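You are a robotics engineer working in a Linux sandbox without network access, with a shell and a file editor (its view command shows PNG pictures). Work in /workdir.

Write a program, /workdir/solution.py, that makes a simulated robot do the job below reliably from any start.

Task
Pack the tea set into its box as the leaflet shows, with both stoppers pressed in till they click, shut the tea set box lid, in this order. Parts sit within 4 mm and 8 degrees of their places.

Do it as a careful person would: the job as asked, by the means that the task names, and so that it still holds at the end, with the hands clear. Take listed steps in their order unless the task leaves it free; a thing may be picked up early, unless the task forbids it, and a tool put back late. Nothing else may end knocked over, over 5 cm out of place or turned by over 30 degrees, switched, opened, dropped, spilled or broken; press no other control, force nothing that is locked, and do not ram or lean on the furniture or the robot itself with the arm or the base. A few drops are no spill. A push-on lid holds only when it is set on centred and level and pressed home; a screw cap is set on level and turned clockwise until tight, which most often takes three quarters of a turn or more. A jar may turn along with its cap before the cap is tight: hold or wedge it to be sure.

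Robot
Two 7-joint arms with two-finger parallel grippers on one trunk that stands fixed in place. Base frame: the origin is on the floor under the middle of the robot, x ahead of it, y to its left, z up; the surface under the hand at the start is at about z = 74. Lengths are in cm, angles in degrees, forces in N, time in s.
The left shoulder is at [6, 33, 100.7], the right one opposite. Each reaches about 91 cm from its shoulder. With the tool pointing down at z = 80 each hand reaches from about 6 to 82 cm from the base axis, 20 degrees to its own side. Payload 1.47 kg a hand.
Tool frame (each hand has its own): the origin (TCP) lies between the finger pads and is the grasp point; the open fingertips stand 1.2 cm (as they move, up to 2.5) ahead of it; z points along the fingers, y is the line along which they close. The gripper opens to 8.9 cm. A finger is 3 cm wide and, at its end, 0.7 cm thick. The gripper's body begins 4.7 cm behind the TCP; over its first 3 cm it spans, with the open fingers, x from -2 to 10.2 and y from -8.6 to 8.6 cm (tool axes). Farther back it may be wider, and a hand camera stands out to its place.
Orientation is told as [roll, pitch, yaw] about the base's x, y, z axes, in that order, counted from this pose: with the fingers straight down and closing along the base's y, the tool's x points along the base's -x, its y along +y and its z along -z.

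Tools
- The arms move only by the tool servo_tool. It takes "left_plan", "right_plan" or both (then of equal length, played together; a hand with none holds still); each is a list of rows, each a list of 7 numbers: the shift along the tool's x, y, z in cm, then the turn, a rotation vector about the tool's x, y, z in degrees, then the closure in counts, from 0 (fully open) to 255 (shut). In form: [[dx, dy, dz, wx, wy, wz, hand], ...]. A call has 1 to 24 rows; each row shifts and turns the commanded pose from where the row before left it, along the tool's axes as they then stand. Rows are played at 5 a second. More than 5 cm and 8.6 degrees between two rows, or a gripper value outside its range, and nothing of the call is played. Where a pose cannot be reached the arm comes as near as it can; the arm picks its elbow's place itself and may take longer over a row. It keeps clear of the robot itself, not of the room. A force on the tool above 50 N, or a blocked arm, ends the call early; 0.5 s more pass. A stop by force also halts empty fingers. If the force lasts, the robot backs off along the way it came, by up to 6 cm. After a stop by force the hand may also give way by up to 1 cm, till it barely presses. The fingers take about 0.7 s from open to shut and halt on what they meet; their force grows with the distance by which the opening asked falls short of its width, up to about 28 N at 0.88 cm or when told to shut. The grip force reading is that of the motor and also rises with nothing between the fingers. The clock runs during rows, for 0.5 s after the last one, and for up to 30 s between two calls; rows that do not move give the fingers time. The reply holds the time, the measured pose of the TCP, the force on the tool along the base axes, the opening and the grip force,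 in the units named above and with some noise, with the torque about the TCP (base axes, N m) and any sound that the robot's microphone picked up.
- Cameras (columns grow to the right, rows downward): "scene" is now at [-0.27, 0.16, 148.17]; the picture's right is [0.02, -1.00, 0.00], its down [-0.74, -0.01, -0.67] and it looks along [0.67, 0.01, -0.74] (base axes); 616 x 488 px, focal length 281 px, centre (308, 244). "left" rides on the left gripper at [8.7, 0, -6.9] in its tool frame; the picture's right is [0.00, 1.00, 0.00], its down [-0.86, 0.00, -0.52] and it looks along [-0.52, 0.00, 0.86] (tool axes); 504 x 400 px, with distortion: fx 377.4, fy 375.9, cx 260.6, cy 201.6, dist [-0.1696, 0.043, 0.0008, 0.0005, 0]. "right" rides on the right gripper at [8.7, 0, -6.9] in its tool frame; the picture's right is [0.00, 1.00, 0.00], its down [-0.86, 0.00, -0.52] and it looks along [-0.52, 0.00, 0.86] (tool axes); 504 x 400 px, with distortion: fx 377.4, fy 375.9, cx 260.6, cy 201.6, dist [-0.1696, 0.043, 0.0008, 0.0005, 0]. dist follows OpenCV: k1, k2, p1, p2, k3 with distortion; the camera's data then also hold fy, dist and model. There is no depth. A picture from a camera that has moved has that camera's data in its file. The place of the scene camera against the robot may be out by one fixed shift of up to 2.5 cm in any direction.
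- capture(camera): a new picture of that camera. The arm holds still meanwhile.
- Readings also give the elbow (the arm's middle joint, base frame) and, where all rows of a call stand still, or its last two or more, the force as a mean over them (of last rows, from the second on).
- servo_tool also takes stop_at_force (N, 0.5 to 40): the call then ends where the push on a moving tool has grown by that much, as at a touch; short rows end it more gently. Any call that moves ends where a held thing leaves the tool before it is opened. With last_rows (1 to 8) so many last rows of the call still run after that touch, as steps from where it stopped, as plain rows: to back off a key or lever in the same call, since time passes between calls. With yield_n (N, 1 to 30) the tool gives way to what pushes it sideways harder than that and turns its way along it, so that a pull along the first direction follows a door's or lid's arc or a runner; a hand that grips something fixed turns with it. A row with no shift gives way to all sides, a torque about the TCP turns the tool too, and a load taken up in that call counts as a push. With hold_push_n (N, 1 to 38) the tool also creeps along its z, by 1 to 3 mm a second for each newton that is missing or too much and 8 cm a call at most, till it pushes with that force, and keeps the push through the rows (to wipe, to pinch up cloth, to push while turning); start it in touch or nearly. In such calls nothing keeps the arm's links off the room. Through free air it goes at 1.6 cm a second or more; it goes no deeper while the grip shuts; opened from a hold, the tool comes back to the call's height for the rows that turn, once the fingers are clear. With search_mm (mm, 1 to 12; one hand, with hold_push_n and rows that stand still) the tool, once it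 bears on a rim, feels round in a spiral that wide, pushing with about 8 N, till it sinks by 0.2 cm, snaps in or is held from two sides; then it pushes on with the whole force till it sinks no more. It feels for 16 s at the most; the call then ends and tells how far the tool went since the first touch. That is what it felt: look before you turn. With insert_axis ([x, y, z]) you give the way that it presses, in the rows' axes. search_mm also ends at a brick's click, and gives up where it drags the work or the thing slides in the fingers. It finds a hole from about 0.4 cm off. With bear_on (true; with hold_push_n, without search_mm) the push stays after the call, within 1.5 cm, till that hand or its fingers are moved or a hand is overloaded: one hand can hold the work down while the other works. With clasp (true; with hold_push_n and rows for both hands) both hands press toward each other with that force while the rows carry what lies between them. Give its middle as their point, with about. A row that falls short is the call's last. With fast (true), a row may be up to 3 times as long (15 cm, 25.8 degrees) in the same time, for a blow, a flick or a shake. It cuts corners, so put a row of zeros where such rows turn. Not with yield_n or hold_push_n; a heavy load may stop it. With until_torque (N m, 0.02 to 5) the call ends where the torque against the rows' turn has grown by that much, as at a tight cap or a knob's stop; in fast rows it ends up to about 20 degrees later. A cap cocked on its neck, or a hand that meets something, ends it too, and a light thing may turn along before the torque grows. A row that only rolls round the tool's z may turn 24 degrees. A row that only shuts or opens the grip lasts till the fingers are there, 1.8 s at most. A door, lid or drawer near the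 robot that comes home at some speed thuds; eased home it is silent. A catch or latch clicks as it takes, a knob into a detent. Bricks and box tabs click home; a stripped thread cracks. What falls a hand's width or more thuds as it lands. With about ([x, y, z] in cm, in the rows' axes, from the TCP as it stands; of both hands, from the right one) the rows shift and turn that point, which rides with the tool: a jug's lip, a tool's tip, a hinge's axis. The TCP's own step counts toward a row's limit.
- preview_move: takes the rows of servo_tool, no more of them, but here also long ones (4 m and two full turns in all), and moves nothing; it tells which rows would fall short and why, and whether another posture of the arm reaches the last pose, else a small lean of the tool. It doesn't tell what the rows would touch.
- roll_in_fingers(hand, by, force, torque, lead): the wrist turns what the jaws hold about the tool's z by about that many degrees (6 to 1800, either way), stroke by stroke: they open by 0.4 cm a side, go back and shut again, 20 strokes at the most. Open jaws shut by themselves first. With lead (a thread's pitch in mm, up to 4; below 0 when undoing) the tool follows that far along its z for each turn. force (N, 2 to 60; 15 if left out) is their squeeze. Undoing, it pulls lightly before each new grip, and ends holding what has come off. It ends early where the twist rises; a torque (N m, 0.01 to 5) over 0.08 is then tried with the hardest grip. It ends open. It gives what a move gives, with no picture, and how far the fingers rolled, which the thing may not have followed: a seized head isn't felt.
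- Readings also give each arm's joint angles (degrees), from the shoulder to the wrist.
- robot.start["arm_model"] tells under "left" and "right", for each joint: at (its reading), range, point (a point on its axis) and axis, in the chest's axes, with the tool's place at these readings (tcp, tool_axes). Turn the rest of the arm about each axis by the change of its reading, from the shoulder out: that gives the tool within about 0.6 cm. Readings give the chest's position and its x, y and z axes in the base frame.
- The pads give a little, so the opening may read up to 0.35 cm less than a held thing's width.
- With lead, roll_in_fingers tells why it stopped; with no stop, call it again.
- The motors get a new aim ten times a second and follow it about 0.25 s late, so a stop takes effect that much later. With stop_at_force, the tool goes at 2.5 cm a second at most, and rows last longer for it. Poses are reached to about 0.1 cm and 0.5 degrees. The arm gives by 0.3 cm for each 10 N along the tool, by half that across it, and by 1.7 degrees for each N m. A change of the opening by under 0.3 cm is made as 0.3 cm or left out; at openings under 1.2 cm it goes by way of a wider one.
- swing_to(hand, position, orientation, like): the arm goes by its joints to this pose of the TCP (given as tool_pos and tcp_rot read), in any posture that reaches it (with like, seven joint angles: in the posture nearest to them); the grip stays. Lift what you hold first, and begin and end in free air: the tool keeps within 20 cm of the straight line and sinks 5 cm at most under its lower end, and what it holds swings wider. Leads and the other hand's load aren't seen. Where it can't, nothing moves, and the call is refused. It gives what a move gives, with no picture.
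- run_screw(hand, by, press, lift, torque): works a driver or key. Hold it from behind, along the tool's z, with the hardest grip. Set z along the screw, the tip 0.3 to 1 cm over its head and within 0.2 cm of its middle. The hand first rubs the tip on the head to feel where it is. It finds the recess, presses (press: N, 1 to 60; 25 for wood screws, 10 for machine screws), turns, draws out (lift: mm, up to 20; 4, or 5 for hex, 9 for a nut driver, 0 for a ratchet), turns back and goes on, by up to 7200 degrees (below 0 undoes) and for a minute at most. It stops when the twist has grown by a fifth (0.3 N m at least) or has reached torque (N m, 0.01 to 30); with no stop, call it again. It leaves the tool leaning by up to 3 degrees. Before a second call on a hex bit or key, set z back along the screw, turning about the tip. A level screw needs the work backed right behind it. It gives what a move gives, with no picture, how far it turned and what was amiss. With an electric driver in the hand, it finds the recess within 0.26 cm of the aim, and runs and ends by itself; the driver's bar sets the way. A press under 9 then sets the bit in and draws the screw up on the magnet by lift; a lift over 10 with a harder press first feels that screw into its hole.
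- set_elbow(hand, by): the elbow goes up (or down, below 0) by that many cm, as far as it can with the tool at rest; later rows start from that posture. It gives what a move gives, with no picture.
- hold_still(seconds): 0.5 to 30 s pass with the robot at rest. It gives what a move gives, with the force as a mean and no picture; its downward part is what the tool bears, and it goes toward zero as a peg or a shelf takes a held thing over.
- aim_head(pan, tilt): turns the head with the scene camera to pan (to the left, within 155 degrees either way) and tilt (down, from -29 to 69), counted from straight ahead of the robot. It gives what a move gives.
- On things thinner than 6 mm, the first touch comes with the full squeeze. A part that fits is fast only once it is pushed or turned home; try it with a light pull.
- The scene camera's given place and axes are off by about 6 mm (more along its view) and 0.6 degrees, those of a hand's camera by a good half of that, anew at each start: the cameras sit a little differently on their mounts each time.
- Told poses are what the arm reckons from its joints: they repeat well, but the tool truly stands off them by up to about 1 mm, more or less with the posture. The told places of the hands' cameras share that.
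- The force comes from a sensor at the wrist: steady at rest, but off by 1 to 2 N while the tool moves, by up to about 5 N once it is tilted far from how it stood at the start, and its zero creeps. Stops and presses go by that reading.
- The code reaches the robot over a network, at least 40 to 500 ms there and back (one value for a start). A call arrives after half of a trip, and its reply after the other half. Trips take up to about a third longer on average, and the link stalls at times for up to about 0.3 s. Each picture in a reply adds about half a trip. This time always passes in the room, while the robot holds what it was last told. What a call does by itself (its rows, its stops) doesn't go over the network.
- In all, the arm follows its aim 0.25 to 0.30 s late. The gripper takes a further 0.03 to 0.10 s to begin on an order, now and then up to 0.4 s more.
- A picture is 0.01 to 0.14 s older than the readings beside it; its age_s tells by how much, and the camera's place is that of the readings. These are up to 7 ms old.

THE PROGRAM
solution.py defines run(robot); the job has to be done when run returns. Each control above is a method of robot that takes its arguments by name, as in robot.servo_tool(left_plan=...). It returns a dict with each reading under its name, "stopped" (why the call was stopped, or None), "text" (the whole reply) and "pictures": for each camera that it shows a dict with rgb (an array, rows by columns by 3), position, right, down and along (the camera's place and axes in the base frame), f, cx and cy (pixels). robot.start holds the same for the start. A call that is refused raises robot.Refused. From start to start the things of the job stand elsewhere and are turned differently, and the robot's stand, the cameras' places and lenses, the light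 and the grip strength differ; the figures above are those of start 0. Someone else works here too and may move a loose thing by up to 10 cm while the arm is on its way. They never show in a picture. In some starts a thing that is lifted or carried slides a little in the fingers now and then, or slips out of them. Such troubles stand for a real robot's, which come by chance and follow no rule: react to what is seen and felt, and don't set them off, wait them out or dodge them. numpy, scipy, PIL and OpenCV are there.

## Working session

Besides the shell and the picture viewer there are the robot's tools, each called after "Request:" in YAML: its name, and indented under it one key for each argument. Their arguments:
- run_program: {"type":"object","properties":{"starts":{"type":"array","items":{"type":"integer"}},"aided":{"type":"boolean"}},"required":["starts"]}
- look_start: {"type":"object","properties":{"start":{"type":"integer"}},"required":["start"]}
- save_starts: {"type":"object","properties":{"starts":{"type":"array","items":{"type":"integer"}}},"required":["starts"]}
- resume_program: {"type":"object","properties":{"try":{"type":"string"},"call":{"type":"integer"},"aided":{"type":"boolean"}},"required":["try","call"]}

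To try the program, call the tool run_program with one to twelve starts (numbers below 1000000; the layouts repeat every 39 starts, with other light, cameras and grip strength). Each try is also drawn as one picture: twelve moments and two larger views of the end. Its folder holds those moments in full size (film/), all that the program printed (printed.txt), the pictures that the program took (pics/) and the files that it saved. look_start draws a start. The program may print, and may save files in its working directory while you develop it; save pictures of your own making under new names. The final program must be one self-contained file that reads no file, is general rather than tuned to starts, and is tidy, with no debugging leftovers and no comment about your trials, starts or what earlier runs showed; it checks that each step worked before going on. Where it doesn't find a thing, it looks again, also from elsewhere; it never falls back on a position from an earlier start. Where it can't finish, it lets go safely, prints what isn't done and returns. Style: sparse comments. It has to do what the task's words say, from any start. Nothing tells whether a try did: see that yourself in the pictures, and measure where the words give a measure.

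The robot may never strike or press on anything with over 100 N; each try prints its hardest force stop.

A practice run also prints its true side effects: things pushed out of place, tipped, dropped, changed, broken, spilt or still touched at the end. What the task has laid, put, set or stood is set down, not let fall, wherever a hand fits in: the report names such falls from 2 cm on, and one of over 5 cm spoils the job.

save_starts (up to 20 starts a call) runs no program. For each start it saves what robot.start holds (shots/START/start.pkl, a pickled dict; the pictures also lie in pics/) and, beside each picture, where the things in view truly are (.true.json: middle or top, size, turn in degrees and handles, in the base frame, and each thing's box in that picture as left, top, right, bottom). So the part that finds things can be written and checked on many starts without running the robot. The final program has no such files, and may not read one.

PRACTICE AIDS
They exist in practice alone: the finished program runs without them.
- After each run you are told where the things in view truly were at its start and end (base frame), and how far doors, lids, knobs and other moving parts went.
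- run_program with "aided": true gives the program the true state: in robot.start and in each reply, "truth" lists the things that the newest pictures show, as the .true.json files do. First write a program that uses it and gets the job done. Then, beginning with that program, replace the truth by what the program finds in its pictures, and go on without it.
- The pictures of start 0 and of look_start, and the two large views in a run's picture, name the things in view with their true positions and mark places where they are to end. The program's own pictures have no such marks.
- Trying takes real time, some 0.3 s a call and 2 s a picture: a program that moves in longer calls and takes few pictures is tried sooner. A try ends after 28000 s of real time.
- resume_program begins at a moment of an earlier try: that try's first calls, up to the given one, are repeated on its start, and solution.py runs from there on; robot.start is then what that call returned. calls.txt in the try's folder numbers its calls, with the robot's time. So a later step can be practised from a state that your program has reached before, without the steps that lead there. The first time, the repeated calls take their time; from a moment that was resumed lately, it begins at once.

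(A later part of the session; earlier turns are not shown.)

```bash
cd /workdir/dev && python3 - <<'EOF'
from ed import *
cut(A,"# Tints are","NO_EDGES",'''# Ranges of hue, saturation and brightness (in logs of the channels' ratios), counted from the table's.
ANY = (-999, 999)
COLOURS = {'celadon': ((0, 48), (0.1, 0.4), ANY), 'orange': ((129, 152), (0.42, 1.4), ANY),
           'clay': ((143, 167), (0.14, 0.45), (-1.3, -0.1)), 'bamboo': ((110, 128), (0.33, 0.78), ANY),
           'white': ((70, 140), (0.035, 0.17), (-0.25, 9)), 'black': (ANY, (0, 0.13), (-9, -0.25)),
           'glare': (ANY, (0, 0.13), (0.15, 9)), 'mesh': (ANY, (0, 0.11), (-0.5, 9)), 'leaf': ((50, 115), (0.15, 0.7), ANY),
           'shade': (ANY, ANY, (-9, -0.2)), 'hollow': (ANY, (0, 0.15), (-9, -0.85)), 'gloss': (ANY, (0, 0.3), (-1.25, -0.3))}
''')
sub(A,"    rings: list = () ","    heart: tuple                # (radius, height, colour) of a telling patch on top\n    rings: list = () ")
sub(A,"5.45, 2.7, 3.1, [(1.66, 5.0)])","5.45, 2.7, 3.1,\n                (1.3, 5.0, 'hollow' if colour == 'black' else 'shade'), [(1.66, 5.0)])")
sub(A,"4.05, 1.05, 1.7)","4.05, 1.05, 1.7,\n                (1.0, 2.2, 'gloss' if colour == 'black' else 'glare'))")
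sub(A,"7.2, 2.3, 2.55, [(1.7, 4.54)], pot_marks(), 360, SIDEWAYS,\n           [","7.2, 2.3, 2.55, (1.3, 4.54, 'shade'), [(1.7, 4.54)], pot_marks(), 360,\n           SIDEWAYS, [")
sub(A,"5.2, 4.2, 4.9, [(2.25, 5.07)], pitcher_marks(), 360, SIDEWAYS)","5.2, 4.2, 4.9, (1.5, 5.07, 'shade'), [(2.25, 5.07)],\n               pitcher_marks(), 360, SIDEWAYS)")
sub(A,"5.9, 1.2, 2.0, [","5.9, 1.2, 2.0, (0.9, 0.94, 'mesh'), [")
sub(A,"1.15, 1.6, 2.15, (),\n","1.15, 1.6, 2.15, (1.4, 1.3, 'celadon'), (),\n")
sub(A,"5.05, 1.95, 2.7, [(2.2, 2.8)])","5.05, 1.95, 2.7, (1.0, 1.5, 'celadon'))")
sub(A,"4.0, 1.05, 1.45, (),","4.0, 1.05, 1.45, (0.55, 2.75, 'leaf'), (),")
sub(A,"3.1, 1.4, 2.3, [(1.08, 2.6)])","3.1, 1.4, 2.3, (0.7, 2.6, 'clay'))")
sub(A,"3.0, 0.65, 1.25, period=180, askew=(0, 180),\n             lobes","3.0, 0.65, 1.25, (0.8, 0.5, 'bamboo'),\n             period=180, askew=(0, 180), lobes")
sub(C,"        return np.r_[silhouette(view, kind, T), kind.marks if marks else NO_EDGES]","        return np.r_[silhouette(view, kind, T), kind.inner, kind.marks if marks else NO_EDGES]")
cut(C,"def tint_distance","def search(",'''def coloured(tone, colour, table):
    """Which samples have this colour, given the brightness of the table around them."""
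    measures = bearing(tone) % 360, norm(tone[..., :2]), tone[..., 2] - table
    inside = np.logical_and.reduce([(low <= value) & (value < high) for value, (low, high) in zip(measures, COLOURS[colour])])
    return inside | coloured(tone, 'glare', table) if colour == 'white' else inside


def evidence(view, kind, pose):
    edges = np.r_[silhouette(view, kind, pose)]
    pixels, normals = on_screen(view, edges, pose)
    shown = view.shows(apply(pose, edges[:, 0]))
    if shown.sum() < 12:
        return None
    pixels, normals, scale = pixels[shown], normals[shown], float(view.scale(pose[:3, 3]))
    reach = max(1.5, 0.08 * scale)

    def crisp(pixels, normals):
        across, along = (contrast(view, pixels, d, reach) for d in (normals, normals[:, ::-1] * [-1, 1]))
        return np.clip((across - along) / 0.1, 0, 1).mean()

    def around(*distances):
        return np.nan_to_num(view.sample(pixels[:, None] + normals[:, None] * np.array(distances)[:, None] * scale), nan=4.0)

    inside, outside, far = around(-0.2, -0.4, -0.6), around(max(0.3, 3.5 / scale)), around(1.0, 1.5)
    table = np.percentile(far[..., 2], 65)
    heart = view.sample(view.project(apply(pose, circle(*kind.heart[:2], 16))))
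    same = coloured(outside, kind.colour, table if kind.colour != 'black' else inside[..., 2].mean() + 0.4)
    sharp = crisp(pixels, normals)
    return np.array([sharp, crisp(*on_screen(view, kind.inner, pose)) if kind.rings else sharp,
            coloured(inside, kind.colour, table).mean(), 1 - same.mean(), (norm(outside[..., :2]) < 0.1).mean(),
            coloured(heart, kind.heart[2], table).mean(), shown.mean()])


def likeness(view, kind, pose):
    e = evidence(view, kind, pose)
    return (0, 0) if e is None else (e[:6].mean(), e[6])


def blobs(view):
    """(colour, table point, direction) for each patch that could be a part."""
    tone = cv2.GaussianBlur(view.tone, (0, 0), 1.2)
    scale = float(view.scale(view.point_at(view.centre, TABLE)[0]))
    shrink = max(1.0, scale / 2)
    small = cv2.resize(np.clip(40 * tone[..., 2], 0, 255).astype(np.uint8), None, fx=1 / shrink, fy=1 / shrink)
    table = cv2.resize(cv2.medianBlur(small, 29), tuple(view.size.tolist())) / 40
    found = []
    for colour in dict.fromkeys(kind.colour for kind in KINDS):
        mask = coloured(tone, colour, table) & (view.covered == 0)
        mask = cv2.morphologyEx(mask.astype(np.uint8), cv2.MORPH_OPEN, np.ones((3, 3)))
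        mask = cv2.morphologyEx(mask, cv2.MORPH_CLOSE, np.ones((int(0.4 * scale) | 1,) * 2))
        holes, count = ndimage.label(mask == 0)
        mask[(np.bincount(holes.ravel(), minlength=count + 1) < 22 * scale**2)[holes]] = 1
        depth = cv2.GaussianBlur(cv2.distanceTransform(np.pad(mask, 1), cv2.DIST_L2, 5)[1:-1, 1:-1], (0, 0), 1.5)
        peaks = np.argwhere((depth == ndimage.maximum_filter(depth, int(2 * scale))) & (depth > 0.5 * scale)
                            & (depth < 6 * scale))
        labels, taken = ndimage.label(mask)[0], []
        for row, column in sorted(peaks.tolist(), key=lambda p: -depth[p[0], p[1]]):
            point, turn = view.point_at([column, row], TABLE + 1.8)[0], 0.0
            if colour == 'bamboo':
                patch = view.point_at(np.argwhere(labels == labels[row, column])[::5, ::-1], TABLE + 1)
                if len(patch) < 5 or norm(np.ptp(patch, axis=0)) > 18:
                    continue
                point, turn = patch.mean(0), bearing(np.linalg.eigh(np.cov(patch[:, :2].T))[1][:, 1])
            if view.shows(point[None])[0] and all(norm(point - other) > 2.0 for other in taken):
                taken.append(point)
                found.append((colour, point, turn))
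    return found


''')
cut(C,"def settle","def judge",'''def settle(view, kind, point, turn=0.0):
    """The pose on the table at which this kind fits best, with its middle seen near a point."""
    foot = view.point_at(view.project(point), TABLE + kind.cloud[:, 2].mean())[0] * [1, 1, 0] + UP * TABLE
    pose = frame(foot, turn)
    pose = search(view, np.r_[silhouette(view, kind, pose, 32), kind.inner[::2]], pose, 1.3, 0.16)
    return fit_part(view, kind, pose, (1, 1, 0, 0, 0, 0 if kind.round else 10), (0.3, 0.2, 0.15))


''')
EOF
cat > feat.py <<'EOF'
from tdet import *
def hyp(i):
    p,v=getv(i);B=inverse(p['box']);R=[]
    def ok(pt): l=apply(B,pt);return (abs(l[0])>HALF_X or abs(l[1])>HALF_Y) and 20<pt[0]<100 and abs(pt[1])<70
    for col,pt,turn in blobs(v):
        if not ok(pt): continue
        for k in KINDS:
            if k.colour!=col: continue
            T,ag=settle(v,k,pt,turn);e=evidence(v,k,T)
            if e is None or e[-1]<.55 or ag<.25 or not ok(T[:3,3]): continue
            d=min([(norm((tpose(*t)-T)[:2,3]),j) for j,t in enumerate(p['things']) if t[0]==k.name]+[(9,-1)])
            R.append((i,k.name,d[0],d[1],np.r_[ag,e],T))
    return R,[(i,j,t[0],visible(p,v,j)) for j,t in enumerate(p['things'])]
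if __name__=='__main__':
    with Pool(2) as pool: out=pool.map(hyp,range(0,len(SET),int(sys.argv[1])),4)
    pickle.dump(([r for o in out for r in o[0]],[r for o in out for r in o[1]]),open('/tmp/feat.pkl','wb'))
EOF
time python3 feat.py 1; cat > feat2.py <<'EOF'
import pickle,numpy as np,collections
np.set_printoptions(precision=2,suppress=True,linewidth=190)
H,V=pickle.load(open('/tmp/feat.pkl','rb'));X=np.array([h[4] for h in H]);d=np.array([h[2] for h in H]);N=np.array([h[1] for h in H])
got={(h[0],h[3]) for h in H if h[2]<1.0}
print('agree sharp ring tint notsame bare heart shown')
for n in dict.fromkeys(N):
    vis=[v for v in V if v[2]==n and v[3]>.85];print('%-13s'%n,'cand %d/%d'%(sum(v[:2] in got for v in vis),len(vis)),'pos5',np.percentile(X[(N==n)&(d<1)],7,axis=0)[:7],'pos50',np.median(X[(N==n)&(d<1)],0)[:7],'neg',((N==n)&(d>1.5)).sum(),np.percentile(X[(N==n)&(d>1.5)],85,axis=0)[:7] if ((N==n)&(d>1.5)).any() else '')
EOF
python3 feat2.py
```

```text
agree sharp ring tint notsame bare heart shown
white caddy   cand 45/52 pos5 [0.58 0.87 0.35 0.47 0.86 0.89 0.27] pos50 [0.95 1.   1.   0.91 1.   1.   0.81] neg 2325 [0.43 0.47 0.45 0.57 1.   1.   0.81]
white stopper cand 60/63 pos5 [0.79 0.92 0.92 0.74 1.   0.88 0.7 ] pos50 [0.96 1.   1.   1.   1.   1.   1.  ] neg 3076 [0.5  0.54 0.54 0.77 0.98 1.   0.62]
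black caddy   cand 61/81 pos5 [0.4  0.62 0.51 0.6  0.66 0.89 0.56] pos50 [0.62 0.89 0.97 0.87 0.9  1.   0.88] neg 1547 [0.47 0.56 0.58 0.84 0.84 1.   0.56]
black stopper cand 51/64 pos5 [0.5  0.69 0.69 0.51 0.68 0.89 0.56] pos50 [0.74 0.91 0.91 0.93 0.87 1.   0.94] neg 1931 [0.57 0.66 0.66 0.98 0.88 1.   1.  ]
pitcher       cand 61/78 pos5 [0.48 0.85 0.41 0.67 0.89 0.72 0.38] pos50 [0.7  0.98 0.94 0.96 1.   0.97 0.91] neg 984 [0.5  0.79 1.   0.63 1.   1.   1.  ]
pot           cand 61/61 pos5 [0.52 0.75 0.46 0.84 0.79 0.67 0.44] pos50 [0.85 0.87 1.   1.   0.86 0.84 1.  ] neg 754 [0.39 0.61 0.81 0.39 1.   1.   0.88]
strainer      cand 80/80 pos5 [0.49 0.88 0.55 0.72 0.98 0.82 0.62] pos50 [0.81 1.   0.98 0.99 1.   1.   1.  ] neg 1079 [0.49 0.87 0.83 0.9  1.   1.   0.19]
pot lid       cand 102/104 pos5 [0.79 0.96 0.96 0.48 1.   0.81 0.38] pos50 [1.   1.   1.   0.99 1.   1.   0.94] neg 1346 [0.69 0.98 0.98 1.   0.82 0.66 1.  ]
cup           cand 428/436 pos5 [0.6  0.91 0.91 0.78 1.   0.79 0.88] pos50 [0.96 1.   1.   1.   1.   1.   1.  ] neg 630 [0.69 0.97 0.97 1.   1.   0.94 1.  ]
tea pet       cand 78/83 pos5 [0.48 0.88 0.88 0.44 1.   0.67 0.5 ] pos50 [0.7  1.   1.   0.76 1.   1.   1.  ] neg 36 [0.43 0.57 0.57 0.27 1.   0.21 0.81]
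scoop         cand 84/84 pos5 [0.47 0.88 0.88 0.8  0.93 0.56 1.  ] pos50 [0.8  0.98 0.98 0.96 1.   1.   1.  ] neg 215 [0.62 0.78 0.78 0.77 1.   0.73 1.  ]
lid rest      cand 86/86 pos5 [0.62 0.95 0.95 0.77 1.   0.92 0.49] pos50 [1. 1. 1. 1. 1. 1. 1.] neg 72 [0.66 0.57 0.57 0.97 0.83 0.46 1.  ]
real	3m29.020s
user	6m48.426s
sys	0m3.371s
```

```bash
cd /workdir; wc -l src/*.py; cat src/a_models.py
```

```text
  288 src/a_models.py
  215 src/b_arm.py
  350 src/c_vision.py
   69 src/d_scene.py
  155 src/e_world.py
  261 src/f_plan.py
  445 src/g_job.py
 1783 total
"""Pack the tea set into its box as the leaflet shows, then shut the lid.

Units are cm, degrees and N. A tool state is (x, y, z, heading, tilt): the TCP, the compass
direction of the hand's camera side, and how far the fingers swing up toward that side.
"""
import copy
import itertools
from collections import Counter
from contextlib import contextmanager
from dataclasses import dataclass, field, replace

import cv2
import numpy as np
from scipy import ndimage
from scipy.optimize import minimize
from scipy.spatial.transform import Rotation

TABLE, TABLE_DEPTH = 74.0, 70.0
UP = np.array([0.0, 0.0, 1.0])
DOWN = np.diag([-1.0, 1.0, -1.0])
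SIDES = {'left': 1, 'right': -1}
OPEN = 8.88


class Mishap(Exception):
    """A step did not work out."""


# ---------------------------------------------------------------- geometry

def sin(a):
    return np.sin(np.radians(a))


def cos(a):
    return np.cos(np.radians(a))


def wrap(a, period=360):
    return (a + period / 2) % period - period / 2


def bearing(v):
    return np.degrees(np.arctan2(v[..., 1], v[..., 0]))


def norm(v):
    return np.linalg.norm(v, axis=-1)


def grid(*axes):
    return np.stack(np.meshgrid(*axes, indexing='ij'), -1).reshape(-1, len(axes)).astype(float)


def frame(position=(0, 0, 0), turn=(0, 0, 0)):
    """4x4 transform from a position and a rotation vector, or a turn about z."""
    T = np.eye(4)
    T[:3, 3] = position
    T[:3, :3] = cv2.Rodrigues(np.radians(UP * turn if np.isscalar(turn) else np.array(turn, float)))[0]
    return T


def apply(T, points):
    return np.asarray(points, float) @ np.swapaxes(T[..., :3, :3], -1, -2) + (
        T[:3, 3] if T.ndim == 2 else T[:, None, :3, 3])


def inverse(T):
    return np.linalg.inv(T)


def twist(T):
    return np.r_[T[:3, 3], Rotation.from_matrix(T[:3, :3]).as_rotvec(degrees=True)]


def yaw_of(T):
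    return float(bearing(T[:2, 0]))


def lean_of(T):
    return float(np.degrees(np.arccos(np.clip(T[2, 2], -1, 1))))


def tool_frame(state):
    state = np.asarray(state, float)
    ch, sh, ct, st = cos(state[..., 3]), sin(state[..., 3]), cos(state[..., 4]), sin(state[..., 4])
    T = np.zeros(state.shape[:-1] + (4, 4))
    T[..., :3, 0] = np.stack([ch * ct, sh * ct, st], -1)
    T[..., :3, 1] = np.stack([sh, -ch, 0 * sh], -1)
    T[..., :3, 2] = np.stack([ch * st, sh * st, -ct], -1)
    T[..., :3, 3] = state[..., :3]
    T[..., 3, 3] = 1
    return T


def shifted(state, by):
    out = np.array(state, float)
    out[..., :3] += by
    return out


def backed_off(state, distance):
    return shifted(state, -distance * tool_frame(state)[..., :3, 2])


def between(a, b, step, turn):
    """States after a up to b, no farther apart than step and turn."""
    d = np.subtract(b, a)
    n = int(np.ceil(max(norm(d[:3]) / step, norm(d[3:]) / turn, 1e-6)))
    return a + np.arange(1, n + 1)[:, None] / n * d


def circle(r, z, n=32, centre=(0, 0)):
    a = np.arange(n) * 360 / n
    return np.c_[centre[0] + r * cos(a), centre[1] + r * sin(a), np.full(n, z)]


def outline(corners, step=None, closed=True):
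    """Edge samples (point, tangent) along a polygon whose inside lies to its left."""
    corners = np.array(corners, float)
    if step is None:
        tangent = np.roll(corners, -1, 0) - np.roll(corners, 1, 0) if closed else np.gradient(corners, axis=0)
        return np.stack([corners, tangent / norm(tangent)[:, None]], 1)
    ends = zip(corners, np.roll(corners, -1, 0) if closed else corners[1:])
    return np.array([(a + (b - a) * (i + 0.5) / n, (b - a) / norm(b - a)) for a, b in ends
                     for n in [int(np.ceil(norm(b - a) / step))] for i in range(n)])


def rectangle(x0, x1, y0, y1, z):
    return np.array([(x0, y0, z), (x1, y0, z), (x1, y1, z), (x0, y1, z)], float)


def cuboid(T, x, y, z):
    """A convex solid as six planes (normal, offset)."""
    normals = np.r_[T[:3, :3].T, -T[:3, :3].T]
    return np.c_[normals, normals @ T[:3, 3] + [x[1], y[1], z[1], -x[0], -y[0], -z[0]]]


# ---------------------------------------------------------------- the things

# Ranges of hue, saturation and brightness (in logs of the channels' ratios), counted from the table's.
ANY = (-999, 999)
COLOURS = {'celadon': ((0, 48), (0.1, 0.4), ANY), 'orange': ((129, 152), (0.42, 1.4), ANY),
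           'clay': ((143, 167), (0.14, 0.45), (-1.3, -0.1)), 'bamboo': ((110, 128), (0.33, 0.78), ANY),
           'white': ((70, 140), (0.035, 0.17), (-0.25, 9)), 'black': (ANY, (0, 0.13), (-9, -0.25)),
           'glare': (ANY, (0, 0.13), (0.15, 9)), 'mesh': (ANY, (0, 0.11), (-0.5, 9)), 'leaf': ((50, 115), (0.15, 0.7), ANY),
           'shade': (ANY, ANY, (-9, -0.2)), 'hollow': (ANY, (0, 0.15), (-9, -0.85)), 'gloss': (ANY, (0, 0.3), (-1.25, -0.3))}
NO_EDGES = np.zeros((0, 2, 3))


@dataclass(eq=False)
class Kind:
    name: str
    colour: str
    profile: list               # (radius, height) from the foot up
    width: float                # between the pads
    tips: float                 # height of the fingertips over the foot
    contact: float              # height at which the pads bear
    heart: tuple                # (radius, height, colour) of a telling patch on top
    rings: list = ()            # (radius, height) of edges inside the silhouette
    marks: np.ndarray = None    # edges that show how it is turned
    period: int = 0             # turn after which it looks the same, 0 if round
    askew: tuple = range(0, 360, 15)    # allowed headings of the grip against its x axis
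    lobes: list = ()            # (x, radius, foot, top) of what stands out from the body
    cloud: np.ndarray = None
    leeway: float = 1.2         # by how much the fingers open wider than it is

    def __post_init__(self):
        self.r, self.z = np.array(self.profile, float).T
        self.radius, self.height = self.r.max(), self.z.max()
        self.round = self.cloud is None
        if self.round:
            # The upright walls of the black glaze mirror the table, so only what lies above them shows.
            lowest = self.z[self.r == self.radius].max() if self.colour == 'black' else 0
            self.cloud = np.vstack([circle(r, z, 56) for r, z in self.profile if z >= lowest])
        self.inner = np.concatenate([NO_EDGES] + [outline(circle(r, z)) for r, z in self.rings])
        self.marks = NO_EDGES if self.marks is None else self.marks
        self.columns = np.array([(0, self.radius, 0, self.height), *self.lobes])
        self.hull = np.vstack([circle(r, z, 8, (x, 0)) for x, r, *ends in self.columns for z in ends] + [(0, 0, 0)])
        self.gape = min(self.width + self.leeway, OPEN)


def pot_marks():
    handle = [(-3.9, 0.45, 3.7), (-4.9, 0.45, 3.3), (-5.4, 0, 2.8), (-4.9, -0.45, 3.3), (-3.9, -0.45, 3.7)]
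    return np.r_[outline(handle, 0.25, False), outline(circle(0.24, 4.48, 10, (4.56, 0)))]


def pitcher_marks():
    a = np.linspace(-45, 45, 31)
    r = 2.59 + 0.62 * np.clip(1.04 - np.hypot(a, 5) / 31.5, 0, 1) ** 1.5
    return outline(np.c_[-r * cos(a), -r * sin(a), np.full(31, 5.2)], closed=False)


def pet_marks():
    corners = [(1.42, 0, 2.7), (0.8, 0.46, 2.75), (0.54, 0.54, 2.75), (0.46, 0.8, 2.75)]
    return outline(np.vstack([apply(frame(turn=a), corners) for a in range(0, 360, 90)]), 0.3)


def caddy(colour):
    return Kind(f'{colour} caddy', colour, [(2.0, 0), (2.67, 0.67), (2.77, 1.0), (2.77, 3.3), (2.73, 3.56),
                                            (2.0, 4.5), (2.0, 5.0)], 5.45, 2.7, 3.1,
                (1.3, 5.0, 'hollow' if colour == 'black' else 'shade'), [(1.66, 5.0)])


def stopper(colour):
    return Kind(f'{colour} stopper', colour, [(1.3, 0), (1.55, 0.8), (2.05, 0.82), (2.05, 1.97), (1.98, 2.05),
                                              (1.0, 2.2)], 4.05, 1.05, 1.7,
                (1.0, 2.2, 'gloss' if colour == 'black' else 'glare'))


SIDEWAYS = [a + b for a in (0, 180) for b in range(-45, 46, 15)]
POT = Kind('pot', 'celadon', [(1.9, 0), (2.95, 0.57), (3.53, 1.59), (3.65, 2.5), (3.45, 3.33), (3.06, 4.0),
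                              (2.14, 4.76)], 7.2, 2.3, 2.55, (1.3, 4.54, 'shade'), [(1.7, 4.54)], pot_marks(), 360,
           SIDEWAYS, [(-4.6, 0.9, 1.2, 4.0), (4.0, 1.0, 2.0, 4.6)])
PITCHER = Kind('pitcher', 'celadon', [(2.04, 0), (2.86, 0.97), (2.91, 1.25), (2.91, 2.53), (2.5, 4.2), (2.61, 5.1),
                                      (2.5, 5.25)], 5.2, 4.2, 4.9, (1.5, 5.07, 'shade'), [(2.25, 5.07)],
               pitcher_marks(), 360, SIDEWAYS)
STRAINER = Kind('strainer', 'celadon', [(1.62, 0), (1.98, 0.95), (2.91, 1.14), (2.97, 2.3), (2.8, 2.43)],
                5.9, 1.2, 2.0, (0.9, 0.94, 'mesh'), [(1.67, 0.94)])
POT_LID = Kind('pot lid', 'celadon', [(1.45, 0), (1.6, 0.65), (2.01, 0.78), (2.02, 0.9), (1.7, 1.2), (0.4, 1.5),
                                      (0.56, 2.15), (0.38, 2.6), (0.1, 2.74)], 1.15, 1.6, 2.15, (1.4, 1.3, 'celadon'), (),
               outline(circle(0.16, 1.33, 8, (1.02, 0))), 360)
CUP = Kind('cup', 'celadon', [(1.3, 0), (2.05, 0.67), (2.26, 1.15), (2.38, 2.4), (2.55, 2.8), (2.45, 2.94)],
           5.05, 1.95, 2.7, (1.0, 1.5, 'celadon'))
PET = Kind('tea pet', 'orange', [(1.36, 0), (1.84, 0.35), (2.0, 0.6), (2.03, 1.3), (1.95, 1.95), (1.83, 2.19),
                                 (1.1, 2.44)], 4.0, 1.05, 1.45, (0.55, 2.75, 'leaf'), (), pet_marks(), 90)
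REST = Kind('lid rest', 'clay', [(1.57, 0), (1.66, 0.3), (1.68, 0.6), (1.4, 1.6), (1.58, 2.48), (1.52, 2.58)],
            3.1, 1.4, 2.3, (0.7, 2.6, 'clay'))
SCOOP = Kind('scoop', 'bamboo', [(1.5, 0), (1.5, 1.5)], 3.0, 0.65, 1.25, (0.8, 0.5, 'bamboo'),
             period=180, askew=(0, 180), lobes=[(x, 1.7, 0, 1.5) for x in (-4.4, -2.2, 2.2, 4.4)],
             cloud=np.array([(x, 1.5 * cos(a), 1.5 - 1.5 * sin(a)) for x in (-5.5, 5.5) for a in range(0, 181, 15)]))
# A scoop that lies across the reach is fetched nearer with a diagonal grip, in which it turns.
SCOOP_ASKEW = replace(SCOOP, profile=[(5.7, 0), (5.7, 1.5)], tips=0.3, contact=1.0, lobes=(), leeway=OPEN,
                      askew=[a + b for a in (0, 180) for b in (-45, -30, 30, 45)])
WHITE_CADDY, BLACK_CADDY = caddy('white'), caddy('black')
STOPPERS = WHITE_STOPPER, BLACK_STOPPER = stopper('white'), stopper('black')

# The box: origin on the table under its middle, y toward the hinge.
HALF_X, HALF_Y, RIM, FOAM = 18.2, 11.2, 3.7, 3.38
LID_DEPTH, LID_OPEN, TAB_WIDTH = 4.5, 108, 3.2
LEAFLET = np.array([(-21, -9.65, 0), (21, -9.65, 0), (21, 5.7, 26.5), (-21, 5.7, 26.5)])     # its printed face


@dataclass(eq=False)
class Seat:
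    kind: Kind
    at: tuple                   # of the part's foot, in the box or on its host
    radius: float = 0           # of the pocket
    host: Kind = None


SEATS = [Seat(WHITE_CADDY, (13.7, 6, 0.8), 2.865), Seat(BLACK_CADDY, (-13.7, 6, 0.8), 2.865),
         Seat(PITCHER, (6.1, 6, 0.8), 3.03), Seat(POT, (-3, 6, 0.8), 3.785),
         Seat(WHITE_STOPPER, (0, 0, 4.2), host=WHITE_CADDY), Seat(BLACK_STOPPER, (0, 0, 4.2), host=BLACK_CADDY),
         Seat(STRAINER, (0, 0, 4.2), host=PITCHER), Seat(POT_LID, (0, 0, 4.15), host=POT),
         Seat(REST, (12, -0.9, 2.2), 1.82), Seat(SCOOP, (0.5, -1.3, 2.8)), Seat(PET, (-12, -0.9, 2.2), 2.16),
         *[Seat(CUP, (5.85 * (i - 2.5), -7.1, 1.9), 2.48) for i in range(6)]]
KINDS = list(dict.fromkeys(seat.kind for seat in SEATS))


def box_edges():
    pockets = np.concatenate([outline(circle(s.radius, FOAM, 40, s.at)) for s in SEATS if s.radius])
    slot = (np.abs(pockets[:, 0, 0] + 3) < 4) & (np.abs(pockets[:, 0, 1] - 6) < 1.5)
    return np.r_[pockets[~slot], outline(rectangle(-5.14, 6.14, -2.94, 0.34, FOAM), 0.4),
                 outline([(-6.9, 7.05, FOAM), (-9.1, 7.05, FOAM), (-9.1, 4.95, FOAM), (-6.9, 4.95, FOAM)], 0.4, False)]


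BOX_EDGES = box_edges()
WALL_EDGES = outline(rectangle(0.4 - HALF_X, HALF_X - 0.4, 0.4 - HALF_Y, HALF_Y - 0.4, FOAM)[::-1], 1.0)


def lid_frame(box, angle):
    """Origin on the hinge, y away from it along the lid, z out through the lid's top."""
    return box @ frame((0, HALF_Y, RIM), (-angle, 0, 0)) @ frame(turn=180)


@dataclass(eq=False)
class Part:
    kind: Kind
    pose: np.ndarray
    votes: dict = field(default_factory=dict)
    weight: float = 0           # how well its place was seen
    turn_weight: float = 0      # how well its turn was seen
    seat: Seat = None

    @property
    def at(self):
        return self.pose[:3, 3]
```

```bash
cd /workdir; cat src/c_vision.py
```

```text
# ---------------------------------------------------------------- seeing

class View:
    """One picture with its camera. tone holds two tints and the log of the brightness."""

    def __init__(self, picture, balance=(0, 0)):
        self.told = frame(picture['position'])
        self.told[:3, :3] = Rotation.from_matrix(
            np.transpose([picture['right'], picture['down'], picture['along']])).as_matrix()
        self.pose = self.told
        self.focal = np.array([picture['f'], picture.get('fy', picture['f'])])
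        self.centre = np.array([picture['cx'], picture['cy']]) - 0.5
        self.dist = np.array(picture.get('dist', np.zeros(5)), float)
        rgb = cv2.GaussianBlur(picture['rgb'].astype(np.float32), (0, 0), 0.8) + 10
        red, green, blue = np.log(rgb).transpose(2, 0, 1)
        self.tone = np.dstack([green - red - balance[0], green - blue - balance[1],
                               np.log(rgb.mean(2))]).astype(np.float32)
        self.size = np.array(red.shape[::-1])
        self.covered = np.zeros(red.shape, np.float32)
        self.solids = []

    def mount(self, eye):
        self.pose = self.told @ frame(eye[:3], eye[3:6])

    def but(self, **changes):
        other = copy.copy(self)
        other.__dict__.update(changes)
        return other

    @property
    def position(self):
        return self.pose[:3, 3]

    def depth(self, points):
        return (points - self.position) @ self.pose[:3, 2]

    def scale(self, points):
        return self.focal[0] / np.maximum(self.depth(points), 1)

    def project(self, points):
        local = (points - self.position) @ self.pose[:3, :3]
        xy = local[..., :2] / np.maximum(local[..., 2:], 0.5)
        r2 = np.minimum((xy**2).sum(-1, keepdims=True), 2)
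        k1, k2, p1, p2, k3 = self.dist
        skew = 2 * xy.prod(-1, keepdims=True) * [p1, p2] + (r2 + 2 * xy**2) * [p2, p1]
        return (xy * (1 + r2 * (k1 + r2 * (k2 + r2 * k3))) + skew) * self.focal + self.centre

    def point_at(self, pixels, z):
        xy = (np.reshape(pixels, (-1, 1, 2)) - self.centre) / self.focal
        xy = cv2.undistortPoints(xy, np.eye(3), self.dist)[:, 0]
        rays = np.c_[xy, np.ones(len(xy))] @ self.pose[:3, :3].T
        return self.position + rays * (z - self.position[2]) / np.minimum(rays[:, 2:], -0.05)

    def sample(self, pixels, image=None, outside=np.nan):
        image = self.tone if image is None else image
        flat = np.ascontiguousarray(pixels, np.float32).reshape(-1, 2)
        rows = np.resize(flat, (len(flat) // 256 + 1, 256, 2)).astype(np.float32)
        values = cv2.remap(image, rows, None, cv2.INTER_LINEAR, borderValue=(outside,) * 4)
        return values.reshape((-1,) + image.shape[2:])[:len(flat)].reshape(pixels.shape[:-1] + image.shape[2:])

    def cover_balls(self, centres, radii):
        near = self.depth(centres) > radii + 0.5
        for pixel, r in zip(self.project(centres[near]), radii[near] * self.scale(centres[near])):
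            cv2.circle(self.covered, tuple(pixel.astype(int).tolist()), int(r), 1, -1)

    def paint(self, points, image, value=1, grow=0):
        if self.depth(points).min() > 1:
            hull = cv2.convexHull(self.project(points).round().astype(np.int32))
            cv2.fillConvexPoly(image, hull, value)
            if grow:
                cv2.polylines(image, [hull], True, value, 2 * grow)

    def shows(self, points):
        return (self.sample(self.project(points), self.covered, 1) < 0.5) & in_sight(self.position, points, self.solids)


def in_sight(eye, points, solids):
    clear = np.ones(points.shape[:-1], bool)
    for planes in solids:
        start = points @ planes[:, :3].T - planes[:, 3]
        end = eye @ planes[:, :3].T - planes[:, 3]
        share = start / (start - end + 1e-9)
        enter = np.where(start > 0, np.where(end > 0, 2, share), 0).max(-1)
        leave = np.where(end > 0, share, 1).min(-1)
        clear &= enter >= leave
    return clear


def step_size(difference):
    return norm(difference * [2.5, 2.0, 1.0])


def silhouette(view, kind, pose, n=56):
    """Edge samples of the part's outline as this view sees it, in the part's frame."""
    pixels = view.project(apply(pose, kind.cloud))
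    hull = cv2.convexHull(pixels.astype(np.float32), clockwise=True, returnPoints=False)[:, 0]
    hull = np.r_[hull, hull[0]]
    run = np.r_[0, np.cumsum(norm(np.diff(pixels[hull], axis=0)))]
    at = (np.arange(n) + 0.5) * run[-1] / n
    i = np.searchsorted(run, at) - 1
    a, b = kind.cloud[hull[i]], kind.cloud[hull[i + 1]]
    points = a + (b - a) * ((at - run[i]) / (run[i + 1] - run[i]))[:, None]
    real = norm(points[:, :2]) < np.interp(points[:, 2], kind.z, kind.r) + 0.05 if kind.round else (
        np.hypot(points[:, 1], points[:, 2] - 1.5) > 1.4)
    return np.stack([points, (b - a) / norm(b - a)[:, None]], 1)[real]


def on_screen(view, edges, pose):
    """Pixels and outward normals of edge samples, for one pose or a stack of them."""
    pixels = view.project(apply(pose, edges[:, 0]))
    along = view.project(apply(pose, edges[:, 0] + 0.01 * edges[:, 1])) - pixels
    return pixels, along[..., ::-1] * [-1, 1] / (norm(along)[..., None] + 1e-9)


def contrast(view, pixels, normals, reach):
    return np.nan_to_num(step_size(view.sample(pixels - reach * normals) - view.sample(pixels + reach * normals)))


def find_edges(view, edges, pose, span, brighter_outside=False):
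    """For each sample, where within span cm of it the picture has a step."""
    points = apply(pose, edges[:, 0])
    pixels, normals = on_screen(view, edges, pose)
    reach = max(2.0, span * float(np.median(view.scale(points))))
    offsets = np.arange(-np.ceil(2 * reach) - 3, np.ceil(2 * reach) + 4) / 2
    lines = view.sample(pixels[:, None] + normals[:, None] * offsets[:, None])
    change = lines[:, 4:] - lines[:, :-4]
    strength = np.nan_to_num(change[..., 2] if brighter_outside else step_size(change))
    offsets = offsets[2:-2]
    peak = (strength[:, 1:-1] >= strength[:, 2:]) & (strength[:, 1:-1] > strength[:, :-2])
    merit = peak * np.minimum(strength[:, 1:-1], 0.3) * np.exp(-0.7 * (offsets[1:-1] / reach)**2)
    best, rows = merit.argmax(1) + 1, np.arange(len(edges))
    before, top, after = (strength[rows, best + k] for k in (-1, 0, 1))
    offset = offsets[best] + 0.25 * (before - after) / np.minimum(before - 2 * top + after, -1e-6)
    shown = view.shows(points)
    found = shown & (merit.max(1) > 0) & (top > 0.04)
    return edges[found, 0], (pixels + normals * offset[:, None])[found], normals[found], shown.sum()


def misfit(view, pose, found):
    points, pixels, normals, _ = found
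    return ((view.project(apply(pose, points)) - pixels) * normals).sum(1)


def adjust(residuals, x, spread, softness):
    """Robust least squares; spread tells how far each unknown is expected to be from zero."""
    free = np.flatnonzero(spread)
    for _ in range(3):
        r = residuals(x)
        J = np.transpose([(residuals(x + 0.01 * np.eye(len(x))[i]) - r) / 0.01 for i in free])
        weighted = J.T / (1 + (r / softness)**2) / softness**2 / 4
        prior = np.asarray(spread, float)[free]**-2
        x = x.copy()
        x[free] -= np.linalg.solve(weighted @ J + np.diag(prior), weighted @ r + prior * x[free])
    return x


def fit(view, edges_at, pose, spread, spans, brighter_outside=False, axes=None):
    """Move a pose onto the picture's edges. Gives the pose and the share of edges that agree.

    spread holds three shifts and three turns, along the given axes or those of the pose.
    """
    basis = frame(pose[:3, 3])
    basis[:3, :3] = (pose if axes is None else axes)[:3, :3]
    offset = inverse(basis) @ pose

    def moved(x):
        return basis @ frame(x[:3], x[3:]) @ offset

    x = np.zeros(6)
    for span in spans:
        found = find_edges(view, edges_at(moved(x)), moved(x), span, brighter_outside)
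        if len(found[0]) < 8:
            return pose, 0.0
        softness = max(0.5, 0.25 * span * float(view.scale(moved(x)[:3, 3])))
        x = adjust(lambda y: misfit(view, moved(y), found), x, spread, softness)
    tolerance = max(0.9, 0.07 * float(view.scale(moved(x)[:3, 3])))
    return moved(x), float((np.abs(misfit(view, moved(x), found)) < tolerance).sum() / max(found[3], 16))


def fit_part(view, kind, pose, spread, spans, marks=False, axes=None):
    def edges_at(T):
        return np.r_[silhouette(view, kind, T), kind.inner, kind.marks if marks else NO_EDGES]
    return fit(view, edges_at, pose, spread, spans, axes=axes)


def turn_of(view, kind, pose):
    """The pose turned so that the part's marks lie on edges, and how clear a match that is."""
    turns = np.arange(0, kind.period, 2.0)
    poses = pose @ np.array([frame(turn=a) for a in turns])
    pixels, normals = on_screen(view, kind.marks, poses)
    reach = max(1.2, 0.08 * float(view.scale(pose[:3, 3])))
    shown = view.shows(apply(poses, kind.marks[:, 0]))
    if kind is POT_LID:
        hole = view.sample(pixels.mean(1))[:, 2]
        around = view.sample(pixels + 1.5 * reach * normals)[..., 2]
        score = np.nan_to_num(np.sort(around, 1)[:, 1] - hole) * shown.all(1)
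    else:
        score = (np.minimum(contrast(view, pixels, normals, reach) / 0.3, 1) * shown).mean(1)
    score = ndimage.gaussian_filter1d(score, 1, mode='wrap')
    best = score.argmax()
    rival = score[np.abs(wrap(turns - turns[best], kind.period)) > 20].max()
    return poses[best], float(score[best] - rival)


def coloured(tone, colour, table):
    """Which samples have this colour, given the brightness of the table around them."""
    measures = bearing(tone) % 360, norm(tone[..., :2]), tone[..., 2] - table
    inside = np.logical_and.reduce([(low <= value) & (value < high) for value, (low, high) in zip(measures, COLOURS[colour])])
    return inside | coloured(tone, 'glare', table) if colour == 'white' else inside


def evidence(view, kind, pose):
    edges = np.r_[silhouette(view, kind, pose)]
    pixels, normals = on_screen(view, edges, pose)
    shown = view.shows(apply(pose, edges[:, 0]))
    if shown.sum() < 12:
        return None
    pixels, normals, scale = pixels[shown], normals[shown], float(view.scale(pose[:3, 3]))
    reach = max(1.5, 0.08 * scale)

    def crisp(pixels, normals):
        across, along = (contrast(view, pixels, d, reach) for d in (normals, normals[:, ::-1] * [-1, 1]))
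        return np.clip((across - along) / 0.1, 0, 1).mean()

    def around(*distances):
        return np.nan_to_num(view.sample(pixels[:, None] + normals[:, None] * np.array(distances)[:, None] * scale), nan=4.0)

    inside, outside, far = around(-0.2, -0.4, -0.6), around(max(0.3, 3.5 / scale)), around(1.0, 1.5)
    table = np.percentile(far[..., 2], 65)
    heart = view.sample(view.project(apply(pose, circle(*kind.heart[:2], 16))))
    same = coloured(outside, kind.colour, table if kind.colour != 'black' else inside[..., 2].mean() + 0.4)
    sharp = crisp(pixels, normals)
    return np.array([sharp, crisp(*on_screen(view, kind.inner, pose)) if kind.rings else sharp,
            coloured(inside, kind.colour, table).mean(), 1 - same.mean(), (norm(outside[..., :2]) < 0.1).mean(),
            coloured(heart, kind.heart[2], table).mean(), shown.mean()])


def likeness(view, kind, pose):
    e = evidence(view, kind, pose)
    return (0, 0) if e is None else (e[:6].mean(), e[6])


def blobs(view):
    """(colour, table point, direction) for each patch that could be a part."""
    tone = cv2.GaussianBlur(view.tone, (0, 0), 1.2)
    scale = float(view.scale(view.point_at(view.centre, TABLE)[0]))
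    shrink = max(1.0, scale / 2)
    small = cv2.resize(np.clip(40 * tone[..., 2], 0, 255).astype(np.uint8), None, fx=1 / shrink, fy=1 / shrink)
    table = cv2.resize(cv2.medianBlur(small, 29), tuple(view.size.tolist())) / 40
    found = []
    for colour in dict.fromkeys(kind.colour for kind in KINDS):
        mask = coloured(tone, colour, table) & (view.covered == 0)
        mask = cv2.morphologyEx(mask.astype(np.uint8), cv2.MORPH_OPEN, np.ones((3, 3)))
        mask = cv2.morphologyEx(mask, cv2.MORPH_CLOSE, np.ones((int(0.4 * scale) | 1,) * 2))
        holes, count = ndimage.label(mask == 0)
        mask[(np.bincount(holes.ravel(), minlength=count + 1) < 22 * scale**2)[holes]] = 1
        depth = cv2.GaussianBlur(cv2.distanceTransform(np.pad(mask, 1), cv2.DIST_L2, 5)[1:-1, 1:-1], (0, 0), 1.5)
        peaks = np.argwhere((depth == ndimage.maximum_filter(depth, int(2 * scale))) & (depth > 0.5 * scale)
                            & (depth < 6 * scale))
        labels, taken = ndimage.label(mask)[0], []
        for row, column in sorted(peaks.tolist(), key=lambda p: -depth[p[0], p[1]]):
            point, turn = view.point_at([column, row], TABLE + 1.8)[0], 0.0
            if colour == 'bamboo':
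                patch = view.point_at(np.argwhere(labels == labels[row, column])[::5, ::-1], TABLE + 1)
                if len(patch) < 5 or norm(np.ptp(patch, axis=0)) > 18:
                    continue
                point, turn = patch.mean(0), bearing(np.linalg.eigh(np.cov(patch[:, :2].T))[1][:, 1])
            if view.shows(point[None])[0] and all(norm(point - other) > 2.0 for other in taken):
                taken.append(point)
                found.append((colour, point, turn))
    return found


def search(view, edges, pose, reach, width, turns=(0,), brighter_outside=False):
    """The pose on a grid around the given one whose edges lie on the strongest steps."""
    shifts = np.arange(-reach, reach + 1e-6, 1.2 * width)
    poses = pose @ np.array([frame((x, y, 0), a) for x, y, a in grid(shifts, shifts, turns)])
    pixels, normals = on_screen(view, edges[view.shows(apply(pose, edges[:, 0]))], poses)
    normals = normals * max(2.0, width * float(view.scale(pose[:3, 3])))
    change = view.sample(pixels + normals) - view.sample(pixels - normals)
    score = np.clip(np.nan_to_num(change[..., 2] if brighter_outside else step_size(change)), -0.1, 0.3)
    return poses[score.sum(1).argmax()]


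def settle(view, kind, point, turn=0.0):
    """The pose on the table at which this kind fits best, with its middle seen near a point."""
    foot = view.point_at(view.project(point), TABLE + kind.cloud[:, 2].mean())[0] * [1, 1, 0] + UP * TABLE
    pose = frame(foot, turn)
    pose = search(view, np.r_[silhouette(view, kind, pose, 32), kind.inner[::2]], pose, 1.3, 0.16)
    return fit_part(view, kind, pose, (1, 1, 0, 0, 0, 0 if kind.round else 10), (0.3, 0.2, 0.15))


def judge(view, colour, point, turn):
    """{kind: (score, pose, share in view)} for the kinds that could stand near a point."""
    options = {}
    for kind in KINDS:
        if kind.colour == colour:
            pose, agree = settle(view, kind, point, turn)
            score, shown = likeness(view, kind, pose)
            if shown > 0.55 and score * agree > 0.3:
                options[kind] = score * agree * min(1, shown / 0.8), pose, shown
    return options


def detect(view, patches):
    """Parts that stand on the table: the options for each, and the likeliest kind."""
    groups = [(options, max(options, key=lambda k: options[k][0]))
              for patch in patches if (options := judge(view, *patch))]
    kept = []
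    for options, kind in sorted(groups, key=lambda g: -g[0][g[1]][0] - 0.15 * g[1].radius):
        score, pose, _ = options[kind]
        if score > 0.5 and all(norm((pose - o[k][1])[:2, 3]) > 0.85 * (kind.radius + k.radius) for o, k in kept):
            kept.append((options, kind))
    return kept


def foam_edges(view, box):
    """The pockets and the foam's border, which a wall hides where the camera looks over it."""
    walls = WALL_EDGES.copy()
    toward = apply(inverse(box), view.position) - walls[:, 0]
    walls[(toward * np.cross(walls[:, 1], UP)).sum(1) < 0, 0, 2] = RIM
    return np.r_[BOX_EDGES, walls]


def find_pockets(view, box, reach):
    """The box's pose from the pockets in its foam, and the share of their edges that agree."""
    box = search(view, BOX_EDGES[::3], box, reach, 0.35, (-2, 0, 2) if reach > 2 else (0,), True)
    return fit(view, lambda _: BOX_EDGES, box, (1, 1, 0.3, 0, 0, 2), (0.8, 0.4, 0.2), True)


def fit_mount(views, boxes):
    """How the camera sits on its hand, and the box's pose, from where several views have the box."""
    found = [find_edges(view, BOX_EDGES, box, 0.15, True) for view, box in zip(views, boxes)]
    start = frame([*boxes[-1][:2, 3], TABLE], yaw_of(boxes[-1]))

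    def placed(x):
        for view in views:
            view.mount(x)
        return start @ frame((x[6], x[7], 0), x[8])

    def residuals(x):
        box = placed(x)
        return np.concatenate([misfit(view, box, edges) for view, edges in zip(views, found)])

    x = np.zeros(9)
    for softness in (30, 5, 1, 0.6):
        x = adjust(residuals, x, np.array([0.3] * 3 + [0.3] * 3 + [2, 2, 2]) * max(1, softness / 2), softness)
    return x[:6], placed(x)
```

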